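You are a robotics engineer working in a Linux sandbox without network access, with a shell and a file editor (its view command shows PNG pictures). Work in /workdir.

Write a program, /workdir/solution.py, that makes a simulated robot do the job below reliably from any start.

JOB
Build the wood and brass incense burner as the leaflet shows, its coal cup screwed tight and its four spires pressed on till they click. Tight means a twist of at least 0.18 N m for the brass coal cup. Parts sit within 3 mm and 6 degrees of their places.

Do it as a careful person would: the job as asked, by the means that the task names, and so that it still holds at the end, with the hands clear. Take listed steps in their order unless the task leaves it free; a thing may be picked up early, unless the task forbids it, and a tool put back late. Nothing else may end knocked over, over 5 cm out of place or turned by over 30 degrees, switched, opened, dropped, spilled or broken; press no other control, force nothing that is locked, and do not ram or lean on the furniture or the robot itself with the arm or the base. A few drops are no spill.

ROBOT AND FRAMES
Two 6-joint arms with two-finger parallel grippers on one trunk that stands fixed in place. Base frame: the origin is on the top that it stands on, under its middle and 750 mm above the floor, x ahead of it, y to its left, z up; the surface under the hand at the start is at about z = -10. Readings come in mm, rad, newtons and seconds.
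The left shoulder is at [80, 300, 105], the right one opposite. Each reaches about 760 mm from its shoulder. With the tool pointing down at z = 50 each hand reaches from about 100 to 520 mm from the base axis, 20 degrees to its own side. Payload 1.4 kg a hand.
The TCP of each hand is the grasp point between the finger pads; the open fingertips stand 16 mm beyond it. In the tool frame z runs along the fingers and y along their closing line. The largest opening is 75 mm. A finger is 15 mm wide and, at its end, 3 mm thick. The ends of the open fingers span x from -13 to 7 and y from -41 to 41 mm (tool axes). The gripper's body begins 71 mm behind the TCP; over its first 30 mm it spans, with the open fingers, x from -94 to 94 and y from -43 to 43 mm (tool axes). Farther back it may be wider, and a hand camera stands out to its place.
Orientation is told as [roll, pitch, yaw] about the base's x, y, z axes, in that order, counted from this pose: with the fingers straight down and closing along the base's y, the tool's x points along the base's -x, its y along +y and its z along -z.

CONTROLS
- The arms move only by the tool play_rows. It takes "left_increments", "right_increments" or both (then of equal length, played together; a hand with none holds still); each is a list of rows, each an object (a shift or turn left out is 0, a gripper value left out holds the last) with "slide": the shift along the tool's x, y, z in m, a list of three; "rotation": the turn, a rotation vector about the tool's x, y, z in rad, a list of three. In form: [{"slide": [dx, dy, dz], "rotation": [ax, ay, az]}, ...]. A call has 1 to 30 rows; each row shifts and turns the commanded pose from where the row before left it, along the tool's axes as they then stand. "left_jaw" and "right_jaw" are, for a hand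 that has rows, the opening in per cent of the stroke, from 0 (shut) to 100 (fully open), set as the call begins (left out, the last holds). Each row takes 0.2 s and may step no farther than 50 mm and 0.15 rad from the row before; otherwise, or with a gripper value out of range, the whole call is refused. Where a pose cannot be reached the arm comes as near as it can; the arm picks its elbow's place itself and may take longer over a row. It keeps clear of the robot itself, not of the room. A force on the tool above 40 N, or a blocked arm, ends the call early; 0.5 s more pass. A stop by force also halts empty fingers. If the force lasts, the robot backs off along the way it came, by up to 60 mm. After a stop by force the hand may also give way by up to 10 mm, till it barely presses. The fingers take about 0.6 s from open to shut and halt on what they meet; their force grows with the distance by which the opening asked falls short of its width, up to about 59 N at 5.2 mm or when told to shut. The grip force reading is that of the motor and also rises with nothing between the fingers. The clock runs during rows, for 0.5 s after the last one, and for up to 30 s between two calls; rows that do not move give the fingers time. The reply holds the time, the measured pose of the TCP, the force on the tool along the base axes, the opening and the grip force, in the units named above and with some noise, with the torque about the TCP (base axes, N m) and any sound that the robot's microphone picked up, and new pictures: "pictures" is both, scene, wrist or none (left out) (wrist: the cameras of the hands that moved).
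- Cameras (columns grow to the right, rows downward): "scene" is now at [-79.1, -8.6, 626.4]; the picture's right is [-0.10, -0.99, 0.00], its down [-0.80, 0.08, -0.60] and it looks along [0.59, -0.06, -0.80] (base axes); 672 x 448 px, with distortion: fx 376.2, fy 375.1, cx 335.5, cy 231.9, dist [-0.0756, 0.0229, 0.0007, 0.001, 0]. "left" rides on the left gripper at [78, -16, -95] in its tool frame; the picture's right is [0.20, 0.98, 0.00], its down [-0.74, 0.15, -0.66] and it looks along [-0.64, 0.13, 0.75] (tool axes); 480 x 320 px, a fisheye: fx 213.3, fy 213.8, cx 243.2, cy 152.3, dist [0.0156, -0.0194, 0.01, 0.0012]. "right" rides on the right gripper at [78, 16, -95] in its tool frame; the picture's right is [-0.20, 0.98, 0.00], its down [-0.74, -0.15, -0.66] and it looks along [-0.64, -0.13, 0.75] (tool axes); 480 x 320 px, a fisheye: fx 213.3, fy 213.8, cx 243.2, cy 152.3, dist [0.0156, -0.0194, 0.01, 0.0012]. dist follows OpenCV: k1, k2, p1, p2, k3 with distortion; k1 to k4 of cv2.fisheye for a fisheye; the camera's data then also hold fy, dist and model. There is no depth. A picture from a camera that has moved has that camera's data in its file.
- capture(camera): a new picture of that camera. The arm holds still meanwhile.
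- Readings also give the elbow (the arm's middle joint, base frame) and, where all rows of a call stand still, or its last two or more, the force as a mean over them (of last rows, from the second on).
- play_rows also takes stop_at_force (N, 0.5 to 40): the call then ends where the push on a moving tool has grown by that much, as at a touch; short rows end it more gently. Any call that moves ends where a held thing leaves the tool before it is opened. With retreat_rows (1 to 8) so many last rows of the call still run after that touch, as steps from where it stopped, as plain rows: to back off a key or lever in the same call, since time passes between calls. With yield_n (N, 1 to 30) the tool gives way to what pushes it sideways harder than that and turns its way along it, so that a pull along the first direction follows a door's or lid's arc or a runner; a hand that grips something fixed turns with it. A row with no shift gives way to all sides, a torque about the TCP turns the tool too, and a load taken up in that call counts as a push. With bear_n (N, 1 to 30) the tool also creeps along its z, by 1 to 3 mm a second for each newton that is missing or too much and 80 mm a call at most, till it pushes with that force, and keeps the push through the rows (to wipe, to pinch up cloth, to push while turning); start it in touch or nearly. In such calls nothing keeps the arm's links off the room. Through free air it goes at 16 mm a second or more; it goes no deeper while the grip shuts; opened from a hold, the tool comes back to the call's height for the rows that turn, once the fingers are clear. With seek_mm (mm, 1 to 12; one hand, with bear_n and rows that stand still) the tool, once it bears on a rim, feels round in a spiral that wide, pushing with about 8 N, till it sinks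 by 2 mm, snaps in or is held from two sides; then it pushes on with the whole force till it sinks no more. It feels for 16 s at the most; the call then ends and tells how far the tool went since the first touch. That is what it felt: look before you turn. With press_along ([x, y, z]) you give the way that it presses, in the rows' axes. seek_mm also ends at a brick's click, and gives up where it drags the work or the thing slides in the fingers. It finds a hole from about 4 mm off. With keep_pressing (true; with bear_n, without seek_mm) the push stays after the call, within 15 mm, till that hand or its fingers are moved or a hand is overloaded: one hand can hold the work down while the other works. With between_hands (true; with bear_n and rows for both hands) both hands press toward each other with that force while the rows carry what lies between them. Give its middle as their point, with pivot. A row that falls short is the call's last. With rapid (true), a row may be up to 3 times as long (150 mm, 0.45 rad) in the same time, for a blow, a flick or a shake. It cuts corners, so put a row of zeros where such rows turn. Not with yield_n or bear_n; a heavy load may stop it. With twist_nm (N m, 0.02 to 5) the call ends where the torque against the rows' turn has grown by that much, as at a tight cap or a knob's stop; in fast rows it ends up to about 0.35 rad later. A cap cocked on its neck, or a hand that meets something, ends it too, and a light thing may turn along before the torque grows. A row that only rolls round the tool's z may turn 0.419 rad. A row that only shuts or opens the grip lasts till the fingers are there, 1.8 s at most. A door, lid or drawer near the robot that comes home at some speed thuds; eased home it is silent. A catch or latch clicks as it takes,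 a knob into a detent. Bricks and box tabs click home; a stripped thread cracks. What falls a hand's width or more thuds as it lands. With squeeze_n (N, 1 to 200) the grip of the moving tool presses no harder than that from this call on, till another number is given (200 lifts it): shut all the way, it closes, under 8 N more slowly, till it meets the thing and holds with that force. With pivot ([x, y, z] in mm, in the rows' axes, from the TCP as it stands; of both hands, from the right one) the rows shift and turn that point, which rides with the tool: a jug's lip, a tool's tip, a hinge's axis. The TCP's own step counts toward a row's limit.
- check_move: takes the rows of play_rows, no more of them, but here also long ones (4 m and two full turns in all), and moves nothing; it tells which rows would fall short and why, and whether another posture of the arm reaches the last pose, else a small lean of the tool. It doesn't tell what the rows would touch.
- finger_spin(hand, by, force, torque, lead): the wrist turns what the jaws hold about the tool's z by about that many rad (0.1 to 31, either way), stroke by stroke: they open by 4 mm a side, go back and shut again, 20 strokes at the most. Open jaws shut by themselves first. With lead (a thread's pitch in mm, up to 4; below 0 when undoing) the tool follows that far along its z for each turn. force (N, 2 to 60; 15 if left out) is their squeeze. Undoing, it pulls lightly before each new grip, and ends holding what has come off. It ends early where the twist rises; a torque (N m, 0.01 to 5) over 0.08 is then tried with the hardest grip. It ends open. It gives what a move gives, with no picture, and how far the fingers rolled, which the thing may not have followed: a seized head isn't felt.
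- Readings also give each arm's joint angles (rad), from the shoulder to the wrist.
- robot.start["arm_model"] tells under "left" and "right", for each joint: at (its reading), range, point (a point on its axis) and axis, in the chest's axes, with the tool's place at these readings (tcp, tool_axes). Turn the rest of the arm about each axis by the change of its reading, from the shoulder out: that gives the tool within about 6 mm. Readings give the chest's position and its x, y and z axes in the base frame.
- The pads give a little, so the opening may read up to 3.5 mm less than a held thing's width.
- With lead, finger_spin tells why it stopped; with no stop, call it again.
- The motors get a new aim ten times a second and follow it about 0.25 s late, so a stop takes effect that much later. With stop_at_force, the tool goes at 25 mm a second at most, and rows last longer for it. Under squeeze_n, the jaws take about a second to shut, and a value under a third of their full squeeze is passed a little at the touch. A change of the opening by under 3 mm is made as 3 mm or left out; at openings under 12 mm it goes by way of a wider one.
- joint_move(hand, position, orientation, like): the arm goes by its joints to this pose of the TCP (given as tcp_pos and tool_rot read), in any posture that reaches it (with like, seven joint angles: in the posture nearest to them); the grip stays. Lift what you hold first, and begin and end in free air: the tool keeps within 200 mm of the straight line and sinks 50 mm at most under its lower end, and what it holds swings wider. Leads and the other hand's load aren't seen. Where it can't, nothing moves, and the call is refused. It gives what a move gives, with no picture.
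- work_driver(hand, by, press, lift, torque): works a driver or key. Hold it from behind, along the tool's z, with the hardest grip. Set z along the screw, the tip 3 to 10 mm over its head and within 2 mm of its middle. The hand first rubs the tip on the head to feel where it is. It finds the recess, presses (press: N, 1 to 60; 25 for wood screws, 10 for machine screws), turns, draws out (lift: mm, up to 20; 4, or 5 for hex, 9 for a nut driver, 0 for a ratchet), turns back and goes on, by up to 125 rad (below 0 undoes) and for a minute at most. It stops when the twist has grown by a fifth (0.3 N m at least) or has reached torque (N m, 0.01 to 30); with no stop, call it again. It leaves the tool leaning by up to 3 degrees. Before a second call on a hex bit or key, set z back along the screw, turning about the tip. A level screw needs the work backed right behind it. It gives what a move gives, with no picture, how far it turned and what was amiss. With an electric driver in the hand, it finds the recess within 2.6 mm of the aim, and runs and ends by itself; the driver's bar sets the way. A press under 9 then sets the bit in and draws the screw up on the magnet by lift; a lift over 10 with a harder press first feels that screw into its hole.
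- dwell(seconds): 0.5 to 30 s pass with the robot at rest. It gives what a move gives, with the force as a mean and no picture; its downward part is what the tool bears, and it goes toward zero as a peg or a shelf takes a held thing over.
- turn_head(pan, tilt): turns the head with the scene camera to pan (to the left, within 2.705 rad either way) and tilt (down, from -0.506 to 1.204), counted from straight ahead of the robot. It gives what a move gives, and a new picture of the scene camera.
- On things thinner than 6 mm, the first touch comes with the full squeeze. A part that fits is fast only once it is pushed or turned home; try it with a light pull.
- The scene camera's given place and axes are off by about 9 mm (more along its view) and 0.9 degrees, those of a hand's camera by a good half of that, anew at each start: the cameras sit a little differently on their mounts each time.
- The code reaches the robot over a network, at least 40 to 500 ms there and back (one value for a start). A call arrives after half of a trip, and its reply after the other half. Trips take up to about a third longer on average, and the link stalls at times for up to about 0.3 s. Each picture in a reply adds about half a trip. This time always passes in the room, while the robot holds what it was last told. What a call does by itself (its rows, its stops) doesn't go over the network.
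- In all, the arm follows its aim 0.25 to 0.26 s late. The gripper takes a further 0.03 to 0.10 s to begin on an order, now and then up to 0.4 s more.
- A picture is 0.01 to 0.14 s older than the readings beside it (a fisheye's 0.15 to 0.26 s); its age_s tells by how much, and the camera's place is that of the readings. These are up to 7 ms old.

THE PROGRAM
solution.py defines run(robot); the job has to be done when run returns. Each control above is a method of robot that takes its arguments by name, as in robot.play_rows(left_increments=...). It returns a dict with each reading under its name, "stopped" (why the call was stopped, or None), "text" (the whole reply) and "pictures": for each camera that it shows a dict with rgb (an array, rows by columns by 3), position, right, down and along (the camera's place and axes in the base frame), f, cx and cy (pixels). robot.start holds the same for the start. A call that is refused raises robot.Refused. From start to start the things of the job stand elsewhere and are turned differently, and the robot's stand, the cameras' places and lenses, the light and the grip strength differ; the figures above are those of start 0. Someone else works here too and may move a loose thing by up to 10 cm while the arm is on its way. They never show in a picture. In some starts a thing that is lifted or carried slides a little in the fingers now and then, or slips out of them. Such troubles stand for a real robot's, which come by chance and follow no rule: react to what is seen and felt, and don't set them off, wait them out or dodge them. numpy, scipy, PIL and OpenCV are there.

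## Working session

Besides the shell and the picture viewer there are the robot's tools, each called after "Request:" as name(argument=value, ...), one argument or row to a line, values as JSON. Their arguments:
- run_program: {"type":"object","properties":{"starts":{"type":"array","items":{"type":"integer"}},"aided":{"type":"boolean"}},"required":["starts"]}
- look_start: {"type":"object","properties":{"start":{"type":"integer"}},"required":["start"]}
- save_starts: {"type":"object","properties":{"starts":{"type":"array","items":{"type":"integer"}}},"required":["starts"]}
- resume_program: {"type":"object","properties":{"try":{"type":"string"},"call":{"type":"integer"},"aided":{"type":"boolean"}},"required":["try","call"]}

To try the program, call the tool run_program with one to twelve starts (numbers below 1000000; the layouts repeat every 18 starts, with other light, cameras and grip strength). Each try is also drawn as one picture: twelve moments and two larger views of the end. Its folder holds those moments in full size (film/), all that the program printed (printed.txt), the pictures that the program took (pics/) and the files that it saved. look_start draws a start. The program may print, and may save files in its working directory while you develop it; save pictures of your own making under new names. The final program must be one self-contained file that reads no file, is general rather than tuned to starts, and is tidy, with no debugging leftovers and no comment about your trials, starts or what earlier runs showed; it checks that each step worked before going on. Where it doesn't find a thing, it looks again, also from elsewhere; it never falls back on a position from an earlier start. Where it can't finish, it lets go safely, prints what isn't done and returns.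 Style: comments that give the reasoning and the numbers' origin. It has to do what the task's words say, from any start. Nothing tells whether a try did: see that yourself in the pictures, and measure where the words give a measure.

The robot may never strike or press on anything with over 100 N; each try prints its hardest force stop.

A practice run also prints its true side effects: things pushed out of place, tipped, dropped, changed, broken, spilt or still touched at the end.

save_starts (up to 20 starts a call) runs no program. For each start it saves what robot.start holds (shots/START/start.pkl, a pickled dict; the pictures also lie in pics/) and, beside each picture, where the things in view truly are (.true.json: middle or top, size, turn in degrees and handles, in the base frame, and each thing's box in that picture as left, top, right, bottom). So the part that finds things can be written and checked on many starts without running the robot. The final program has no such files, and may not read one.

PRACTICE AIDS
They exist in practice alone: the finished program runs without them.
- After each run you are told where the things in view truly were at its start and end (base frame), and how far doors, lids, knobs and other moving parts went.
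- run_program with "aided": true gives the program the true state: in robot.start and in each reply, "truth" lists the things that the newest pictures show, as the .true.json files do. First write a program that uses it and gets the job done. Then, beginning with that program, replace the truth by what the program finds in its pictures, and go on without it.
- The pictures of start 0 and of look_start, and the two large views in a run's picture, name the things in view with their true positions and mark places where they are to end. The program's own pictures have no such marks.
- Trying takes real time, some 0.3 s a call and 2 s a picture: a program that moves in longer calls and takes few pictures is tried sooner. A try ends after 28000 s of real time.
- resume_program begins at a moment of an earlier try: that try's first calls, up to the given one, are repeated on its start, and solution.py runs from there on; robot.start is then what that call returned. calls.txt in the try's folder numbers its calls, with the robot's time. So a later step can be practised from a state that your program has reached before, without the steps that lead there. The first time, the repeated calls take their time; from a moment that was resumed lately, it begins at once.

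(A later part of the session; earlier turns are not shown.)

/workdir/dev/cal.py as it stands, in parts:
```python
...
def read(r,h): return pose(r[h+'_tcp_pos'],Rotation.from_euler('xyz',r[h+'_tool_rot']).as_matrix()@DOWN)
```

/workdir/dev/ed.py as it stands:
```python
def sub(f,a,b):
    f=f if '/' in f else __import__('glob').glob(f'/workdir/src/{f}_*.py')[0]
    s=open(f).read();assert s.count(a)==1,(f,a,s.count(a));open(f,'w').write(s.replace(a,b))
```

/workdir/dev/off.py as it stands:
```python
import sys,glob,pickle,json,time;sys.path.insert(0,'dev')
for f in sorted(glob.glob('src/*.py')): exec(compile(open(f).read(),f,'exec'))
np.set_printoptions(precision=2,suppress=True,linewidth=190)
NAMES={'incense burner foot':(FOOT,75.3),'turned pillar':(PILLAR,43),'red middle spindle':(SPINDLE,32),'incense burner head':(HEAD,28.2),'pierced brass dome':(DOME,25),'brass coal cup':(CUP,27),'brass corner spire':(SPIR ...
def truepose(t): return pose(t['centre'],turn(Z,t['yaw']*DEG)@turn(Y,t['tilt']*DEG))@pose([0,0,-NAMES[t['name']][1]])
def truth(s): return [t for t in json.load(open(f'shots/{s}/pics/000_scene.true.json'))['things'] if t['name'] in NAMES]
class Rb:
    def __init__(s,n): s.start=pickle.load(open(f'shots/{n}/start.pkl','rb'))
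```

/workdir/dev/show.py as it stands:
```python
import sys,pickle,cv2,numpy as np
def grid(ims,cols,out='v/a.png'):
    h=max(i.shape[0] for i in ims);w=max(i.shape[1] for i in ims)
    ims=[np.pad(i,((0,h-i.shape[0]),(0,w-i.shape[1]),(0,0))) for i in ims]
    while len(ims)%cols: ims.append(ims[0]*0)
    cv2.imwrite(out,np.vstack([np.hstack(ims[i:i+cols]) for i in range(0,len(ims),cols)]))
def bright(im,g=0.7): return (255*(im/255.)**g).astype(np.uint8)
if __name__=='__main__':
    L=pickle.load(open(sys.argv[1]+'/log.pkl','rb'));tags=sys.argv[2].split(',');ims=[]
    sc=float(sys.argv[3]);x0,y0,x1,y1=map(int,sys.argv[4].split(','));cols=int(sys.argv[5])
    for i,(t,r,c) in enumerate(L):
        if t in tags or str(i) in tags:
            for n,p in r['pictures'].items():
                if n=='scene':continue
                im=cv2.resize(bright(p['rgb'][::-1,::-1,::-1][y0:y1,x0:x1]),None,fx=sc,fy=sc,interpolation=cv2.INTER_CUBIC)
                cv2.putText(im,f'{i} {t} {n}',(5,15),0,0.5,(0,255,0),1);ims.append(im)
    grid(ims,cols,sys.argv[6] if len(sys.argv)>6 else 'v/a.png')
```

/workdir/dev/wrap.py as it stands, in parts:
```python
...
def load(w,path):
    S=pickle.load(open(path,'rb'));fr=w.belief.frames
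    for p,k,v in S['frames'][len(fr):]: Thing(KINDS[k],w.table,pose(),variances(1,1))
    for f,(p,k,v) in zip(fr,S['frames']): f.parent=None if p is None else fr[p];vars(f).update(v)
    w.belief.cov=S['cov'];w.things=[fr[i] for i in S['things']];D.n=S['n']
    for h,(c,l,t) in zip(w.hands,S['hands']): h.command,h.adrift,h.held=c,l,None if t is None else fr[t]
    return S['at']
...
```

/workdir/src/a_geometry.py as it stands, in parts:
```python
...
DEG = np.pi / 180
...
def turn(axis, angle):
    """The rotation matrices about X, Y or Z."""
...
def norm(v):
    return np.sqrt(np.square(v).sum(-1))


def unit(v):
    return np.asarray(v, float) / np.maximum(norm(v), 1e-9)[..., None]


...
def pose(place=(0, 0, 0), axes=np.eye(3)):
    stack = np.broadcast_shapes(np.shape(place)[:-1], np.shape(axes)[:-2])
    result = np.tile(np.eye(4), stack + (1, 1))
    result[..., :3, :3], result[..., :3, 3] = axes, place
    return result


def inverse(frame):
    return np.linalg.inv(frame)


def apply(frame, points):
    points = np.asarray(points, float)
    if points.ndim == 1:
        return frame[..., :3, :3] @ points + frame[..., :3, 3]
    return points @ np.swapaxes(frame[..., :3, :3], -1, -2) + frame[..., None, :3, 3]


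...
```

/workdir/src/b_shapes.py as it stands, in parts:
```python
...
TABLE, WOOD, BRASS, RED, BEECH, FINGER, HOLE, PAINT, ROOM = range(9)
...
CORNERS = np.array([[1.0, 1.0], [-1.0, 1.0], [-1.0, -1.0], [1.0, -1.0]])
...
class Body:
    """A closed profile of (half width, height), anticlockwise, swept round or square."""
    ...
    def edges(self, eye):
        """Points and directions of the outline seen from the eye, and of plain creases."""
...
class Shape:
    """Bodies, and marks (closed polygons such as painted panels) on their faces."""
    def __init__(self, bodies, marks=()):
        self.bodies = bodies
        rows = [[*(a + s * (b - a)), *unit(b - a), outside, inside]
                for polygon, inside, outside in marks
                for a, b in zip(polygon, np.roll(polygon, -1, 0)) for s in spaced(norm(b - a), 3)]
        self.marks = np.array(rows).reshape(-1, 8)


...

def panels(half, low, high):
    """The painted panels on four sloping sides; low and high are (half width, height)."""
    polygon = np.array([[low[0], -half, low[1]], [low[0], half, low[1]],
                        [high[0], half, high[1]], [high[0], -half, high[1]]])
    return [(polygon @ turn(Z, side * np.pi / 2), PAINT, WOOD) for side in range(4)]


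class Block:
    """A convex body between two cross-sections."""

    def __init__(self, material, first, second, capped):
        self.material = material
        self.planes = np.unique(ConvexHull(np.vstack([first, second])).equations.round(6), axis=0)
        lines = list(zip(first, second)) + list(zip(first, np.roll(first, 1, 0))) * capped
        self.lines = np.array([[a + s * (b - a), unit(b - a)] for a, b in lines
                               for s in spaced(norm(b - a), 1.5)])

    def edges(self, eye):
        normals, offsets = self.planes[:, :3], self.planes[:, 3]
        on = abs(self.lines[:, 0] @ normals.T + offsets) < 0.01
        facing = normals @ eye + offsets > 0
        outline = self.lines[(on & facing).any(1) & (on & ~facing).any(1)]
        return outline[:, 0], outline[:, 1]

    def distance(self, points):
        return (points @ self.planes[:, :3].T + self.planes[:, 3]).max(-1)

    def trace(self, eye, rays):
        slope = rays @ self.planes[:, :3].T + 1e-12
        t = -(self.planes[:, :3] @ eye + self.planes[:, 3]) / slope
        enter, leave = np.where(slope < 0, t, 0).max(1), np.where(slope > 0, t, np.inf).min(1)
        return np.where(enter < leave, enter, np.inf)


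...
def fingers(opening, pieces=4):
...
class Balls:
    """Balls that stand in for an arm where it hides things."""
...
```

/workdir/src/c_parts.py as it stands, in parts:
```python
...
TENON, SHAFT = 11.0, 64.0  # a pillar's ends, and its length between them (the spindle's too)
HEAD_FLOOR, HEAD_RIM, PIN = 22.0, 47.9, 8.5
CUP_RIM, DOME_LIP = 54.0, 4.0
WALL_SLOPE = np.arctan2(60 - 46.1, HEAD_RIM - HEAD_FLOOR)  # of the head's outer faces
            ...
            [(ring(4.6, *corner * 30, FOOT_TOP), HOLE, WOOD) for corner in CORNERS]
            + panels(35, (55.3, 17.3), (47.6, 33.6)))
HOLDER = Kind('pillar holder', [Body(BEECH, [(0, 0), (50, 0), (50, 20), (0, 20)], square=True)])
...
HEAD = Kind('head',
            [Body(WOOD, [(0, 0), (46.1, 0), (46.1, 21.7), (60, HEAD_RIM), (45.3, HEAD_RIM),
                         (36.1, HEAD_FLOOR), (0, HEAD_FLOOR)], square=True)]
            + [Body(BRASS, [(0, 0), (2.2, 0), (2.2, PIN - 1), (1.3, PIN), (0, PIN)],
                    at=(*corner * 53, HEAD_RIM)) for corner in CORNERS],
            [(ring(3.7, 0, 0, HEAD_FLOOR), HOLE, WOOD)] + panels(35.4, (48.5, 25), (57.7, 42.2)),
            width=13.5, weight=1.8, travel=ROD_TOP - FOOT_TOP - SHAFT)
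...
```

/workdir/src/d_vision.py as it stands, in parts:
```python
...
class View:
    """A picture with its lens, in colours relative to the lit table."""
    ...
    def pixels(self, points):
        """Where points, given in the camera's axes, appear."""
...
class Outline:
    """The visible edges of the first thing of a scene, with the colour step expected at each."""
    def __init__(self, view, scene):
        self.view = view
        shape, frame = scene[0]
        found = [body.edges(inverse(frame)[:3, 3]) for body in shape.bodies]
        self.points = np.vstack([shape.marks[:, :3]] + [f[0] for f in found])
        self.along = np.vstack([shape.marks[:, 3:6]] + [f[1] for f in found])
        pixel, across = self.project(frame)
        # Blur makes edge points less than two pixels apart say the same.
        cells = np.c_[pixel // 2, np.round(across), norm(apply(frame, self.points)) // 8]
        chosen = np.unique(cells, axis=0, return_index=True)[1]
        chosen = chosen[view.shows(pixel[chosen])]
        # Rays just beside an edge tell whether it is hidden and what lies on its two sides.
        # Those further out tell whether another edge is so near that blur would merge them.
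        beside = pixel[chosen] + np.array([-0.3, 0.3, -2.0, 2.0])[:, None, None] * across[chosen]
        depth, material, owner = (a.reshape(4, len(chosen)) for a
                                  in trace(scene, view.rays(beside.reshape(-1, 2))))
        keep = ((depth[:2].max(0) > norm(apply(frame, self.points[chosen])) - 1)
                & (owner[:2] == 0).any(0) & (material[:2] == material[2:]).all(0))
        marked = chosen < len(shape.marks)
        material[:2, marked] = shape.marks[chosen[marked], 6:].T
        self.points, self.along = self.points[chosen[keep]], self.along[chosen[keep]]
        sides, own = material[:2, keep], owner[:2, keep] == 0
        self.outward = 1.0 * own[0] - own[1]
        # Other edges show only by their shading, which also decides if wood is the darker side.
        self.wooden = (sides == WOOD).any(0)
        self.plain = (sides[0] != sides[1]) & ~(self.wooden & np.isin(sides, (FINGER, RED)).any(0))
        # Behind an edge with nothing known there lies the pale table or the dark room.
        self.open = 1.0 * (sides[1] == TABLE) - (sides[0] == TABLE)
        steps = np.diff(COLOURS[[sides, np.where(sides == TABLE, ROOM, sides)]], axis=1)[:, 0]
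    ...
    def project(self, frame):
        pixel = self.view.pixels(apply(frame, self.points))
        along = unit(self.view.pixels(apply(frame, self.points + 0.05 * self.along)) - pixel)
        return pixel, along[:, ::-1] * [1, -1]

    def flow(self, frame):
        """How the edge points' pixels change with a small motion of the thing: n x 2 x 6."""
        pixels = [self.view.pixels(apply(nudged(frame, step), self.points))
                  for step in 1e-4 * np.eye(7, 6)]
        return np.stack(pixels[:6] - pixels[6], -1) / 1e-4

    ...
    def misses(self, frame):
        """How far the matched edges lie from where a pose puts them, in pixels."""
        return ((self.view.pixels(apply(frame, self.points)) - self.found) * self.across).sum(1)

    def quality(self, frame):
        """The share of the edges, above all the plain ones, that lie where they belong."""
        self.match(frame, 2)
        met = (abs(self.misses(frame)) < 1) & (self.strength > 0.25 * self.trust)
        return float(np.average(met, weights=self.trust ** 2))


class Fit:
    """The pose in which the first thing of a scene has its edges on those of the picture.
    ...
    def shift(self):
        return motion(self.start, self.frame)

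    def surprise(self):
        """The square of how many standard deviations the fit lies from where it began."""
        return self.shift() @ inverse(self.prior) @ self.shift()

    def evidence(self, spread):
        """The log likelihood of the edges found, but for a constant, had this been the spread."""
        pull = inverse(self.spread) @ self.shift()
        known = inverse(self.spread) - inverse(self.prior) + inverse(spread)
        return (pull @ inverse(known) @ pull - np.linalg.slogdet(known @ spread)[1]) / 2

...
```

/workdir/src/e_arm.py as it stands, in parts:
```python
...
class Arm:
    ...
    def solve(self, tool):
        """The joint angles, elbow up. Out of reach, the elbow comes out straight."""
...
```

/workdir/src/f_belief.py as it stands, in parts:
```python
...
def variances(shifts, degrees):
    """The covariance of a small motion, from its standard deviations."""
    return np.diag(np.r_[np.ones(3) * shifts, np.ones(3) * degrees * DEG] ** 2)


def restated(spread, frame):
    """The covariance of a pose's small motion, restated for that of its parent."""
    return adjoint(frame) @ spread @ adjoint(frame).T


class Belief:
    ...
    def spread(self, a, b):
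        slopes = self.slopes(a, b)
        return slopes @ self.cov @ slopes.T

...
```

View /workdir/v/a.png

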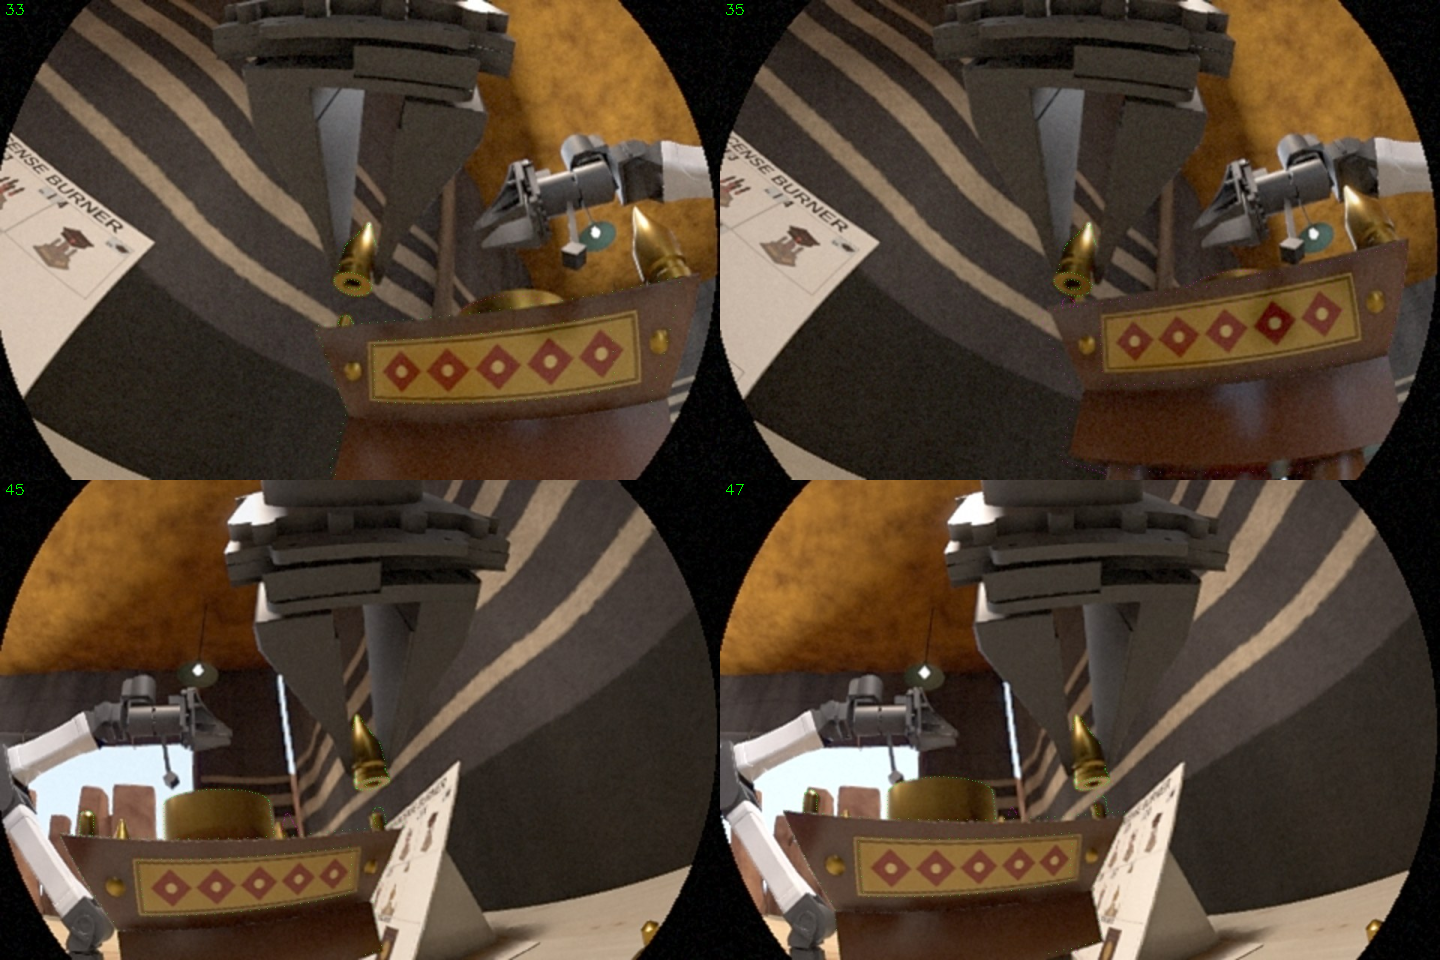

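```bash
cd /workdir && cat > dev/fitlib.py <<'EOF'
exec(open('dev/off.py').read())
KINDS=[k for k,_ in NAMES.values()]
class Run:
    def __init__(s,run):
        s.d=glob.glob(f'runs/{run}*')[0];s.rec=pickle.load(open(s.d+'/rec.pkl','rb'));s.fits=pickle.load(open(s.d+'/fits.pkl','rb'))
        s.pics=[None]+[p for n,k,r in s.rec[1:] for p in r.get('pictures',{}).values()];s.v={}
    def view(s,n):
        if n not in s.v: s.v={n:View(s.pics[n])}
        return s.v[n]
    def inputs(s,f):
        k=KINDS[f['kind']]
        scene=[(k.shape,f['start'])]+[(KINDS[a].shape if isinstance(a,int) else fingers(a) if isinstance(a,float) else Shape([Balls(*a)]),b) for a,b in f['scene']]
        m=k.body.middle;noise=variances(0.15,0.25);noise[:3,:3]+=np.outer(*[0.003*(inverse(f['start'])[:3,3]-m)]*2)
        return s.view(f['pic']),scene,f['spread']+restated(noise,pose(m))
U=np.r_[1,1,1,DEG,DEG,DEG]
EOF
cat > /tmp/a.py <<'EOF'
exec(open('dev/fitlib.py').read())
R=Run('023')
for f in R.fits:
    if KINDS[f['kind']] is HEAD and f['pic'] in (20,21,22,23,33,35,45,47):
        v,sc,t=R.inputs(f);a=Fit(v,sc,t);b=Fit(v,sc,t+f['slack'])
        print(f['pic'],'sd',np.sqrt(t.diagonal())/U,'\n  T',round(a.quality,2),a.shift()/U,round(a.surprise()),'\n  L',round(b.quality,2),b.shift()/U,round(b.evidence(t+f['slack'])-b.evidence(t)),np.sqrt(b.spread.diagonal())/U)
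EOF
OMP_NUM_THREADS=1 python3 /tmp/a.py; tail -2 runs/023*/log.txt
```

```text
21 sd [1.72 1.7  2.3  0.67 0.51 0.64] 
  T 0.39 [ 1.85  0.2  -0.45 -0.33 -0.43  0.51] 3 
  L 0.46 [ 1.93  0.23  0.44 -1.66 -1.73  0.72] -2 [0.35 0.32 0.21 0.24 0.2  0.21]
22 sd [1.37 0.7  1.57 0.51 0.46 0.57] 
  T 0.66 [-0.02 -0.64  1.28 -1.18 -0.47  2.32] 20 
  L 0.66 [ 2.49 -2.02  0.51 -2.77 -2.29  3.74] 17 [1.58 0.77 1.99 0.58 0.4  0.39]
23 sd [2.25 1.64 2.72 0.77 0.59 0.6 ] 
  T 0.45 [-2.16 -0.86  0.64 -0.02 -0.16 -0.4 ] 2 
  L 0.45 [-2.27 -0.79  0.61 -0.02 -0.24 -0.48] -8 [0.29 0.25 0.2  0.22 0.2  0.22]
33 sd [1.46 1.09 1.92 0.41 0.4  0.4 ] 
  T 0.39 [-0.19  0.6   0.86 -0.06 -0.48  0.14] 3 
  L 0.64 [ 4.43 -2.77  0.74  3.43 -0.39  0.84] 7 [0.37 0.92 1.32 1.46 0.37 0.73]
35 sd [2.07 1.35 2.63 0.64 0.62 0.53] 
  T 0.41 [-2.66  1.27  1.95  0.16 -0.02 -0.02] 2 
  L 0.44 [-1.17  2.34  0.96  1.72 -1.02  1.08] -4 [0.26 0.71 0.95 1.07 0.33 0.51]
45 sd [1.44 1.47 1.5  0.46 0.51 0.42] 
  T 0.41 [ 0.39  0.21  1.49  0.22 -0.13 -0.01] 1 
  L 0.53 [ 2.76  2.59  3.85  2.3  -0.13 -3.91] 15 [0.41 0.4  0.56 0.6  0.11 0.68]
47 sd [1.96 1.44 2.2  0.69 0.66 0.54] 
  T 0.44 [-0.2  -0.15  0.19  0.3  -0.19 -0.03] 1 
  L 0.61 [ 2.46  2.04  2.35  2.04 -0.08 -4.52] 14 [0.28 0.36 0.41 0.44 0.11 0.56]
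621 930s left [[-0.3 -0.3 0.4 -1.8 0.1 -2. ] [ 0. -0.6 -0.2 -0.5 -0.3 0. ] [ 0. -0. -0. -0. 0. 0. ]] [-3.6 -0.1 1.2] [ 0.7 0.6 -1.7]
621 930s right [[-0.7 0.2 -0.1 1.5 0.7 -1.6] [ 0. -0.2 -0.2 -0.7 -0.4 -0. ] [-0. -0. -0. -0. 0. -0. ]] [ 5.2 1. -1.7] [ 0.8 0.7 -2.2]
```

```bash
cd /workdir && cat >> dev/fitlib.py <<'EOF'
def draw(view,scene,frame,box=None,S=3,label=''):
    im=cv2.resize((255*np.clip(view.colour[...,::-1],0,1)**.6).astype(np.uint8),None,fx=S,fy=S,interpolation=cv2.INTER_CUBIC)
    o=Outline(view,[(scene[0][0],frame)]+scene[1:]);p=o.project(frame)[0]
    q=o.quality(frame) if len(p) else 0
    if len(p):
      met=(abs(o.misses(frame))<1)&(o.strength>.25*o.trust)
      for (x,y),m,t in zip(p*S+(S-1)/2,met,o.trust): cv2.circle(im,(int(round(x)),int(round(y))),1 if t>.7 else 0,(0,255,0) if m else (255,0,255),-1)
    if box is None: box=np.r_[np.maximum(p.min(0)-12,0),p.max(0)+12].astype(int) if len(p) else [0,0,50,50]
    im=im[box[1]*S:box[3]*S,box[0]*S:box[2]*S]
    im=np.ascontiguousarray(im[::-1,::-1] if view.fisheye else im);cv2.putText(im,f'{label} {q:.2f}',(2,12),0,.45,(255,255,0));return im
def sheet(ims,W=1500,name='v/a.png'):
    rows=[[]]
    for im in ims:
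        if sum(i.shape[1]+2 for i in rows[-1])+im.shape[1]>W and rows[-1]: rows.append([])
        rows[-1].append(im[:,:W])
    out=np.zeros((sum(max(i.shape[0] for i in r)+2 for r in rows),min(W,max(sum(i.shape[1]+2 for i in r) for r in rows)),3),np.uint8);y=0
    for r in rows:
        x=0
        for i in r: out[y:y+i.shape[0],x:x+i.shape[1]]=i;x+=i.shape[1]+2
        y+=max(i.shape[0] for i in r)+2
    cv2.imwrite(name,out)
EOF
cat > /tmp/a.py <<'EOF'
exec(open('dev/fitlib.py').read())
R=Run('023');ims=[]
for f in R.fits:
    if KINDS[f['kind']] is HEAD and f['pic'] in (21,35,45):
        v,sc,t=R.inputs(f);a=Fit(v,sc,t);b=Fit(v,sc,t+f['slack'])
        ims+=[draw(v,sc,x.frame,S=2 if f['pic']<40 else 3,label=f['pic']) for x in (a,b)]
sheet(ims)
EOF
OMP_NUM_THREADS=1 python3 /tmp/a.py
```

```text
(no output)
```

View /workdir/v/a.png

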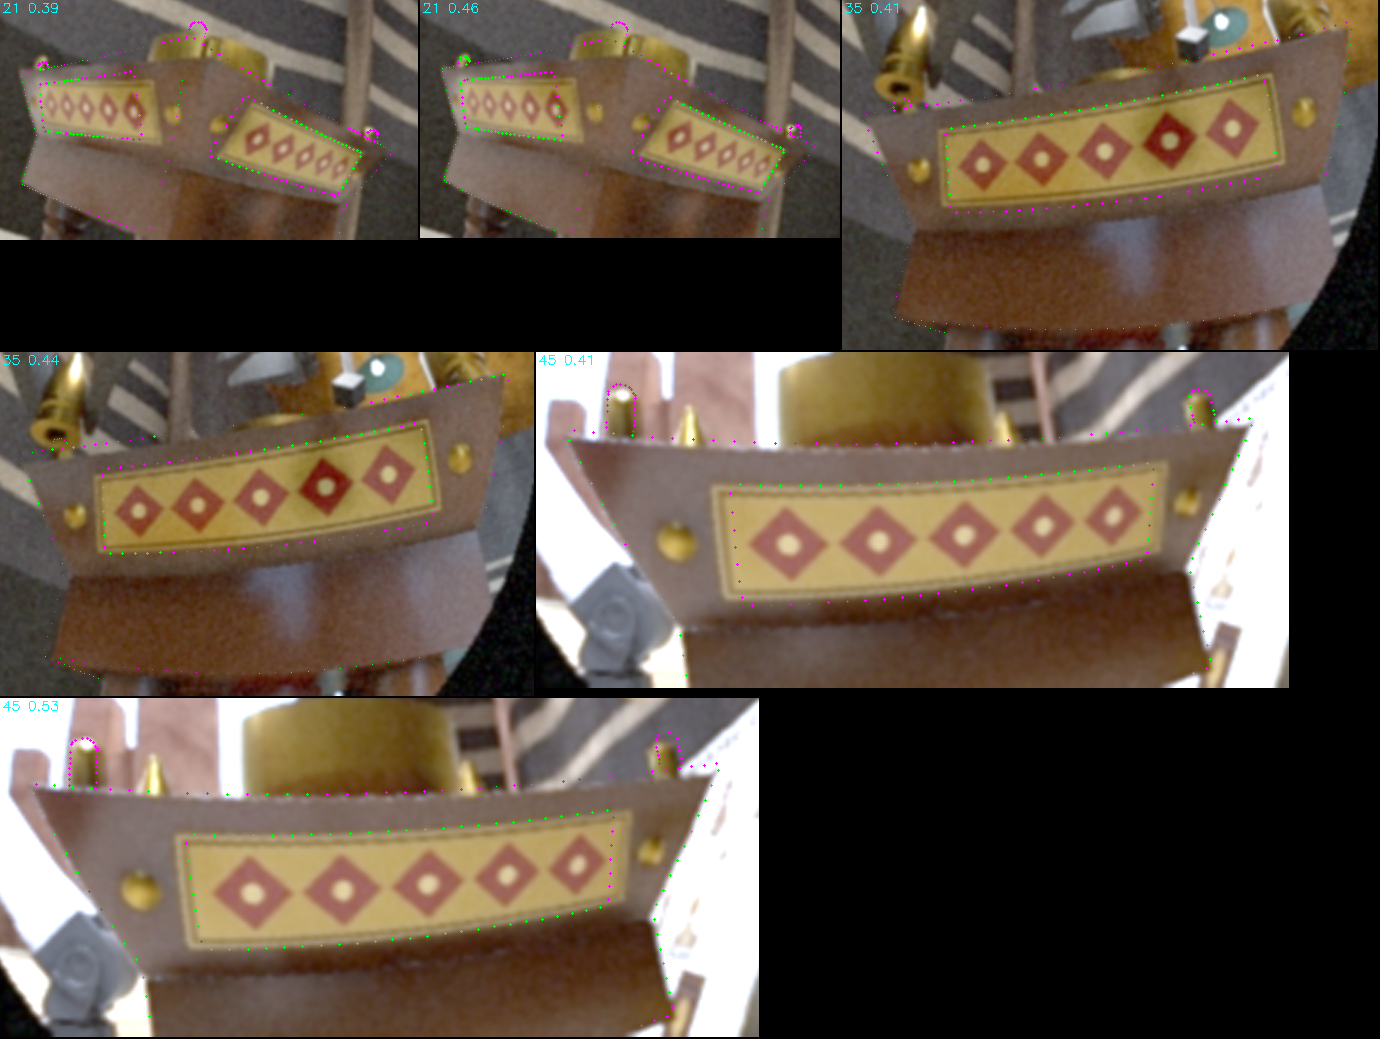

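```bash
cd /workdir && cat dev/cal.py | head -60; python3 - <<'EOF'
import json
for t in json.load(open('shots/4/pics/000_scene.true.json'))['things']:
    if 'burner' in t['name'] or 'brass' in t['name']: print(t)
EOF
cat > /tmp/a.py <<'EOF'
exec(open('dev/fitlib.py').read())
R=Run('023');ims=[]
for f in R.fits:
    if KINDS[f['kind']] is HEAD and f['pic'] in (25,27,28,37,49):
        v,sc,t=R.inputs(f);a=Fit(v,sc,t+f['slack'])
        ims+=[draw(v,sc,a.frame,S=2,label=f['pic'])]
sheet(ims)
EOF
OMP_NUM_THREADS=1 python3 /tmp/a.py
```

```text
import sys,pickle;sys.path.insert(0,'dev')
from show import grid,bright
for f in ('a_geometry','b_shapes','d_vision'): exec(open(f'src/{f}.py').read())
np.set_printoptions(precision=2,suppress=True,linewidth=170)
def overlay(view,pic,items,sc=3,box=None,found=True):
    im=bright(pic['rgb'][...,::-1])
    P=np.vstack([o.project(F)[0] for o,F in items])
    if box is None:
        lo=np.maximum(P.min(0)-12,0).astype(int);hi=np.minimum(P.max(0)+12,view.size).astype(int)
    else: lo,hi=np.array(box[:2]),np.array(box[2:])
    if sc>50: sc=sc/max(hi-lo)
    im=cv2.resize(im[lo[1]:hi[1],lo[0]:hi[0]],None,fx=sc,fy=sc,interpolation=cv2.INTER_CUBIC)
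    for o,F in items:
        for p,pl in zip(o.project(F)[0],o.plain):
            q=np.round((p-lo+.5)*sc-.5).astype(int)
            if 0<=q[1]<im.shape[0]-1 and 0<=q[0]<im.shape[1]-1: im[q[1]:q[1]+1+pl,q[0]:q[0]+1+pl]=(0,255,0) if pl else (255,255,0)
    return np.ascontiguousarray(im[::-1,::-1]) if view.fisheye else im
def fit1(view,shape,F,others=(),s=2,r=.02):
    return Fit(view,[(shape,F),*others],np.diag(np.r_[[s]*3,[r]*3]**2))
def mount(r,h):
    v=View(r['pictures'][h]);F=inverse(v.given)@read(r,h);A=adjoint(inverse(F))
    f=Fit(v,[(fingers(r[h+'_grip_width'],3),F)],A@np.diag(np.array([3.5,3.5,7,.007,.007,.007])**2)@A.T)
    return f
def dims(make,p0,data,free,rounds=3,sig=1.5):
    """data: list of [view,F,others]"""
    p=dict(p0)
    for rd in range(rounds):
        sh=make(p);H=np.eye(len(free))/sig**2;g=np.array([(p[k]-p0[k])/sig**2 for k in free])
        alts=[make({**p,k:p[k]+0.1}) for k in free];ss=[]
        for d in data:
            view=d[0];f=fit1(view,sh,d[1],d[2],1.);F=d[1]=f.frame;o=f.outline
            if f.quality==0: continue
            e=o.misses(F);w=o.weight/(1+(e/0.7)**2)**2;ss.append(np.sqrt((w*e*e).sum()/w.sum()))
            J=np.array([(o.misses(nudged(F,x))-e)/1e-4 for x in np.eye(6)*1e-4]).T
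            K=[]
            from scipy.spatial import cKDTree
            for a in alts:
                E=[b.edges(inverse(F)[:3,3]) for b in a.bodies]
                P=np.vstack([a.marks[:,:3]]+[x[0] for x in E]);A=np.vstack([a.marks[:,3:6]]+[x[1] for x in E])
                dd,j=cKDTree(np.c_[P,A*5]).query(np.c_[o.points,o.along*5])
                Q=P[j]+A[j]*((o.points-P[j])*A[j]).sum(1)[:,None]
                k=((view.pixels(apply(F,Q))-o.found)*o.across).sum(1)-e
                K.append(np.where(norm(Q-o.points)<0.3,k/0.1,0))
            K=np.array(K).T
            A=J.T@(J*w[:,None])+np.diag(1/np.array(d[3] if len(d)>3 else [10,10,10,.05,.05,.05])**2);Bm=J.T@(K*w[:,None])
            H+=K.T@(K*w[:,None])-Bm.T@np.linalg.solve(A,Bm);g+=K.T@(w*e)-Bm.T@np.linalg.solve(A,J.T@(w*e))
        x=-np.linalg.solve(H,g)
        for k,v in zip(free,x):p[k]+=v
    sd=np.sqrt(np.diag(np.linalg.inv(H)))*0.5
    print(' '.join(f'{k}={p[k]:.2f}±{s:.2f}' for k,s in zip(free,sd)),np.median(ss).round(2))
    return p
def read(r,h): return pose(r[h+'_tcp_pos'],Rotation.from_euler('xyz',r[h+'_tool_rot']).as_matrix()@DOWN)
{'name': 'incense burner foot', 'centre': [284.0, -118.0, 68.0], 'size': [124.0, 124.0, 151.0], 'yaw': 11.0, 'tilt': 0, 'foot_top_z': [-8.0, 143.0], 'box': [315, 202, 384, 272]}
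{'name': 'incense burner head', 'centre': [249.0, -399.0, 20.0], 'size': [120.0, 120.0, 56.0], 'yaw': -147.0, 'tilt': 0, 'foot_top_z': [-8.0, 48.0], 'box': [433, 194, 503, 246]}
{'name': 'pierced brass dome', 'centre': [513.0, -202.0, 17.0], 'size': [56.0, 56.0, 50.0], 'yaw': 109.0, 'tilt': 0, 'foot_top_z': [-8.0, 42.0], 'box': [349, 157, 368, 176]}
{'name': 'brass coal cup', 'centre': [522.0, -103.0, 19.0], 'size': [55.0, 55.0, 54.0], 'yaw': 49.0, 'tilt': 0, 'foot_top_z': [-8.0, 46.0], 'box': [312, 152, 333, 178]}
{'name': 'brass corner spire', 'centre': [335.0, -11.0, 0.0], 'size': [15.0, 15.0, 33.0], 'yaw': -158.0, 'tilt': 90, 'foot_top_z': [-8.0, 7.0], 'box': [295, 224, 304, 236]}
{'name': 'brass corner spire', 'centre': [323.0, 239.0, 0.0], 'size': [15.0, 15.0, 33.0], 'yaw': 90.0, 'tilt': 90, 'foot_top_z': [-8.0, 7.0], 'box': [192, 250, 207, 257]}
{'name': 'brass corner spire', 'centre': [158.0, 38.0, 0.0], 'size': [15.0, 15.0, 33.0], 'yaw': 113.0, 'tilt': 90, 'foot_top_z': [-8.0, 7.0], 'box': [284, 295, 299, 307]}
{'name': 'brass corner spire', 'centre': [310.0, 316.0, 0.0], 'size': [15.0, 15.0, 33.0], 'yaw': 32.0, 'tilt': 90, 'foot_top_z': [-8.0, 7.0], 'box': [164, 260, 173, 272]}
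{'name': 'tin of brass polish', 'centre': [647.0, -496.0, 6.0], 'size': [87.0, 87.0, 28.0], 'yaw': -84.0, 'tilt': 0, 'foot_top_z': [-8.0, 20.0], 'box': [429, 111, 452, 135]}
```

View /workdir/v/a.png

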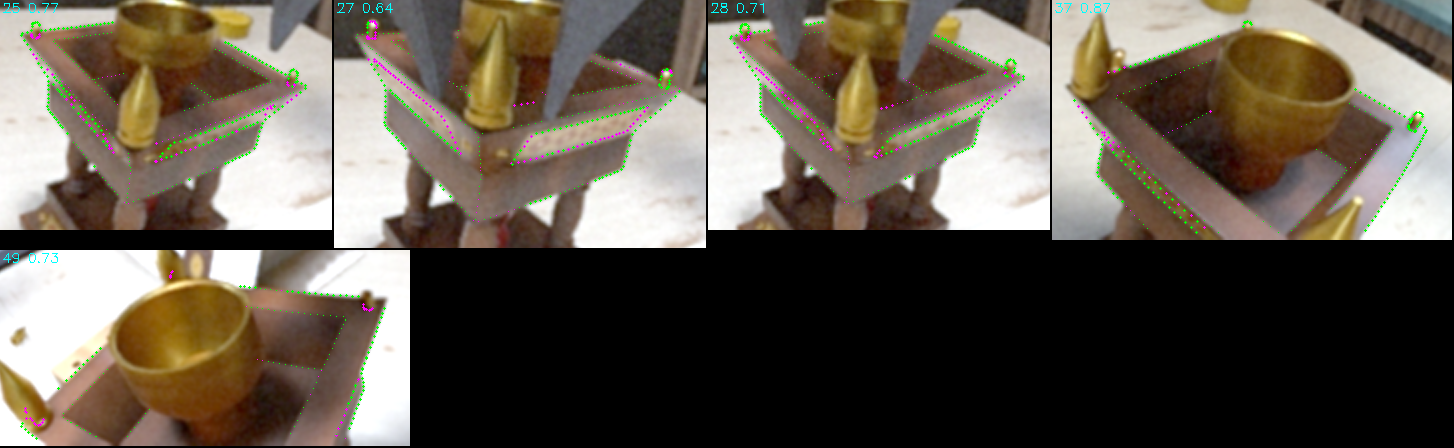

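```bash
cd /workdir && cat >> dev/fitlib.py <<'EOF'
from scipy.spatial import cKDTree
def dims(make,p0,data,free,rounds=3,sig=1.5):
    """data: list of [view,F,others]"""
    p=dict(p0)
    for rd in range(rounds):
        sh=make(p);H=np.eye(len(free))/sig**2;g=np.array([(p[k]-p0[k])/sig**2 for k in free])
        alts=[make({**p,k:p[k]+0.02}) for k in free];ss=[]
        for d in data:
            view=d[0];f=Fit(view,[(sh,d[1])]+d[2],variances(1.,1.));F=d[1]=f.frame;o=f.outline
            if f.quality==0: continue
            e=o.misses(F);w=o.trust*o.strength**2/(1+(e/0.9)**2)**2;ss.append(f.quality)
            J=np.einsum('np,npi->ni',o.across,o.flow(F));K=[]
            for a in alts:
                E=[b.edges(inverse(F)[:3,3]) for b in a.bodies]
                P=np.vstack([a.marks[:,:3]]+[x[0] for x in E]);A=np.vstack([a.marks[:,3:6]]+[x[1] for x in E])
                dd,j=cKDTree(np.c_[P,A*5]).query(np.c_[o.points,o.along*5])
                Q=P[j]+A[j]*((o.points-P[j])*A[j]).sum(1)[:,None]
                k=((view.pixels(apply(F,Q))-o.found)*o.across).sum(1)-e
                K.append(np.where(norm(Q-o.points)<0.1,k/0.02,0))
            K=np.array(K).T
            A=J.T@(J*w[:,None])+np.diag(1/np.array([10,10,10,.05,.05,.05])**2);Bm=J.T@(K*w[:,None])
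            H+=K.T@(K*w[:,None])-Bm.T@np.linalg.solve(A,Bm);g+=K.T@(w*e)-Bm.T@np.linalg.solve(A,J.T@(w*e))
        x=-np.linalg.solve(H,g)
        for k,v in zip(free,x):p[k]+=v
    sd=np.sqrt(np.diag(np.linalg.inv(H)))*0.5
    print(' '.join(f'{k}={p[k]:.2f}±{s:.2f}' for k,s in zip(free,sd)),np.round(ss,2))
    return p
EOF
cat > dev/cal_head.py <<'EOF'
exec(open('dev/fitlib.py').read())
R=Run('023');data=[];ns=[]
def make(p):
    def on(u,s):
        a=np.array([p['a'],p['h1']]);d=unit(np.array([p['b'],p['h2']])-a);r,z=a+s*d+p['lift']*np.array([d[1],-d[0]]);return [r,u,z]
    m=[]
    for side in range(4):
        for i in range(-2,3):
            u=i*p['pitch'];m.append((np.array([on(u,p['s']-p['dv']),on(u+p['du'],p['s']),on(u,p['s']+p['dv']),on(u-p['du'],p['s'])])@turn(Z,side*np.pi/2),RED,PAINT))
        if p['border']: m.append((np.array([on(-p['pu'],p['s']-p['pv']),on(p['pu'],p['s']-p['pv']),on(p['pu'],p['s']+p['pv']),on(-p['pu'],p['s']+p['pv'])])@turn(Z,side*np.pi/2),PAINT,WOOD))
    return Shape([Body(WOOD,[(0,0),(p['a'],0),(p['a'],p['h1']),(p['b'],p['h2']),(p['c'],p['h2']),(p['d'],22),(0,22)],square=True)]
      +[Body(BRASS,[(0,0),(p['pr'],0),(p['pr'],p['ph']-1),(p['pr']-.9,p['ph']),(0,p['ph'])],at=(*c*p['pp'],p['h2'])) for c in CORNERS],m)
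p=dict(a=46.1,h1=21.7,b=60,h2=47.9,c=45.3,d=36.1,pr=2.2,ph=8.5,pp=53,pitch=14,s=14.8,du=5.7,dv=5.7,pu=38,pv=9.3,lift=0.1,border=0)
for f in R.fits:
    if KINDS[f['kind']] is HEAD and f['pic'] in (21,23,24,33,35,36,45,47,48,25,26,27,28,37,38,39,40,49):
        v,sc,t=R.inputs(f);a=max([Fit(v,[(make(p),sc[0][1])]+sc[1:],t+k*f['slack']) for k in (0,.1,1)],key=lambda a:a.quality)
        data.append([v,a.frame,sc[1:]]);ns.append(f['pic'])
p=dims(make,p,data,['pitch','s','du','dv'],3)
p['border']=1
p=dims(make,p,data,['pitch','s','du','dv','pu','pv'],2)
p=dims(make,p,data,[k for k in p if k not in('b','border','lift')],4)
print(ns)
sheet([draw(v,[(make(p),F)]+o,F,S=2 if n<40 else 3,label=n) for n,(v,F,o) in zip(ns,data) if n in(21,23,35,45)])
EOF
OMP_NUM_THREADS=1 python3 dev/cal_head.py
```

```text
pitch=13.81±0.02 s=15.07±0.04 du=6.21±0.06 dv=6.26±0.06 [0.92 0.91 0.89 0.59 0.59 0.62 0.58 0.89 0.88 0.83 0.73 0.89 0.82 0.83 0.74 0.78 0.73 0.73]
pitch=13.80±0.02 s=15.09±0.04 du=6.21±0.06 dv=6.26±0.06 pu=38.46±0.07 pv=9.34±0.02 [0.91 0.91 0.89 0.58 0.56 0.54 0.52 0.93 0.93 0.91 0.66 0.76 0.75 0.71 0.81 0.84 0.71 0.72]
a=46.20±0.05 h1=21.25±0.13 h2=47.99±0.08 c=45.03±0.06 d=35.91±0.11 pr=2.34±0.06 ph=8.50±0.13 pp=52.88±0.07 pitch=13.81±0.02 s=15.53±0.14 du=6.22±0.06 dv=6.26±0.06 pu=38.57±0.07 pv=9.34±0.02 [0.92 0.93 0.89 0.6  0.55 0.54 0.56 0.92 0.92 0.89 0.71 0.78 0.77 0.75 0.81 0.84 0.7  0.71]
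[21, 23, 24, 25, 26, 27, 28, 33, 35, 36, 37, 38, 39, 40, 45, 47, 48, 49]
```

View /workdir/v/a.png

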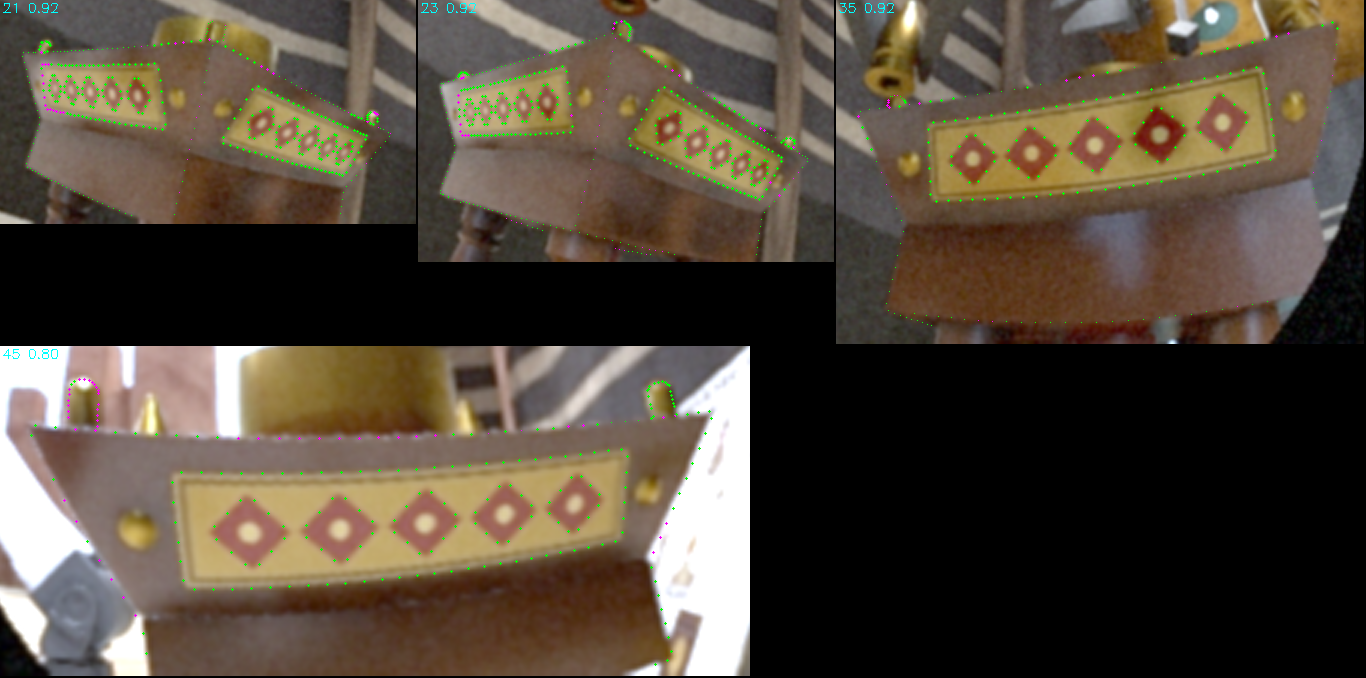

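```bash
cd /workdir && cat > /tmp/e.py <<'EOF'
exec(open('dev/ed.py').read())
sub('b','''        rows = [[*(a + s * (b - a)), *unit(b - a), outside, inside]
''','''        rows = [[*(a + s * (b - a)), *unit(b - a), *polygon.mean(0), outside, inside]
''')
sub('b','reshape(-1, 8)','reshape(-1, 11)')
s=open('src/b_shapes.py').read();a=s.index('def panels');b=s.index('class Block')
sub('b',s[a:b],'''def panels(half_width, height, slope, half_size, pitch, diamond):
    """The painted panels on four sloping sides, each with a row of five red diamonds."""
    tips = diamond * np.array([[1, 0], [0, 1], [-1, 0], [0, -1]])
    flat = [(CORNERS * half_size, PAINT, WOOD)] + [(tips + [i * pitch, 0], RED, PAINT)
                                                   for i in range(-2, 3)]
    face = pose([half_width, 0, height], turn(Y, slope))
    return [(apply(pose(axes=turn(Z, side * np.pi / 2)) @ face, polygon @ np.eye(3)[1:]), *paints)
            for side in range(4) for polygon, *paints in flat]


''')
sub('c','panels(35.4, (48.5, 25), (57.7, 42.2))','panels(53.3, 35, WALL_SLOPE, (38.5, 9.3), 13.8, 6.2)')
sub('c','panels(35, (55.3, 17.3), (47.6, 33.6))','panels(51.4, 25.5, -25.3 * DEG, (35, 9), 13, 6)')
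sub('c','22.0, 47.9, 8.5','22.0, 48.0, 8.5')
sub('c','(45.3, HEAD_RIM),\n                         (36.1,','(45.1, HEAD_RIM),\n                         (36,')
sub('c','(2.2, 0), (2.2, PIN - 1), (1.3, PIN)','(2.3, 0), (2.3, PIN - 1), (1.4, PIN)')
sub('d','''        found = [body.edges(inverse(frame)[:3, 3]) for body in shape.bodies]
        self.points = np.vstack([shape.marks[:, :3]] + [f[0] for f in found])
        self.along = np.vstack([shape.marks[:, 3:6]] + [f[1] for f in found])
''','''        eye = inverse(frame)[:3, 3]
        # A mark is of no use if it looks thin, or is seen so flatly that the varnish outshines it.
        self.points, self.along, middles = np.split(shape.marks[:, :9], 3, axis=1)
        pixel, across = self.project(frame)
        broad = ((view.pixels(apply(frame, middles)) - pixel) * across).sum(1) > 1.8
        normals = unit(np.cross(self.along, middles - self.points))
        marks = shape.marks[broad & ((normals * unit(eye - middles)).sum(1) > 0.3)]
        found = [(marks[:, :3], marks[:, 3:6])] + [body.edges(eye) for body in shape.bodies]
        self.points, self.along = map(np.vstack, zip(*found))
''')
sub('d','''        marked = chosen < len(shape.marks)
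        material[:2, marked] = shape.marks[chosen[marked], 6:].T
''','''        marked = chosen < len(marks)
        material[:2, marked] = marks[chosen[marked], 9:].T
''')
EOF
python3 /tmp/e.py; ls runs/*/fits.pkl runs/*/rec.pkl; cat > /tmp/a.py <<'EOF'
exec(open('dev/fitlib.py').read())
ims=[]
for s in (1,3,6,10,13,16):
    r=Rb(s);ims.append(cv2.resize(np.ascontiguousarray(r.start['pictures']['scene']['rgb'][:380,:,::-1]),None,fx=1.1,fy=1.1,interpolation=cv2.INTER_CUBIC))
sheet(ims)
EOF
OMP_NUM_THREADS=1 python3 /tmp/a.py
```

```text
runs/009_start4/rec.pkl
runs/010_start4/rec.pkl
runs/011_start22/rec.pkl
runs/011_start4/rec.pkl
runs/011_start40/rec.pkl
runs/012_start4/rec.pkl
runs/013_start4/rec.pkl
runs/014_start4/rec.pkl
runs/015_start4/rec.pkl
runs/016_start4/rec.pkl
runs/017_start4/rec.pkl
runs/018_start4/rec.pkl
runs/019_start4/rec.pkl
runs/020_start4/rec.pkl
runs/021_start4/rec.pkl
runs/022_start4/rec.pkl
runs/023_start4/fits.pkl
runs/023_start4/rec.pkl
```

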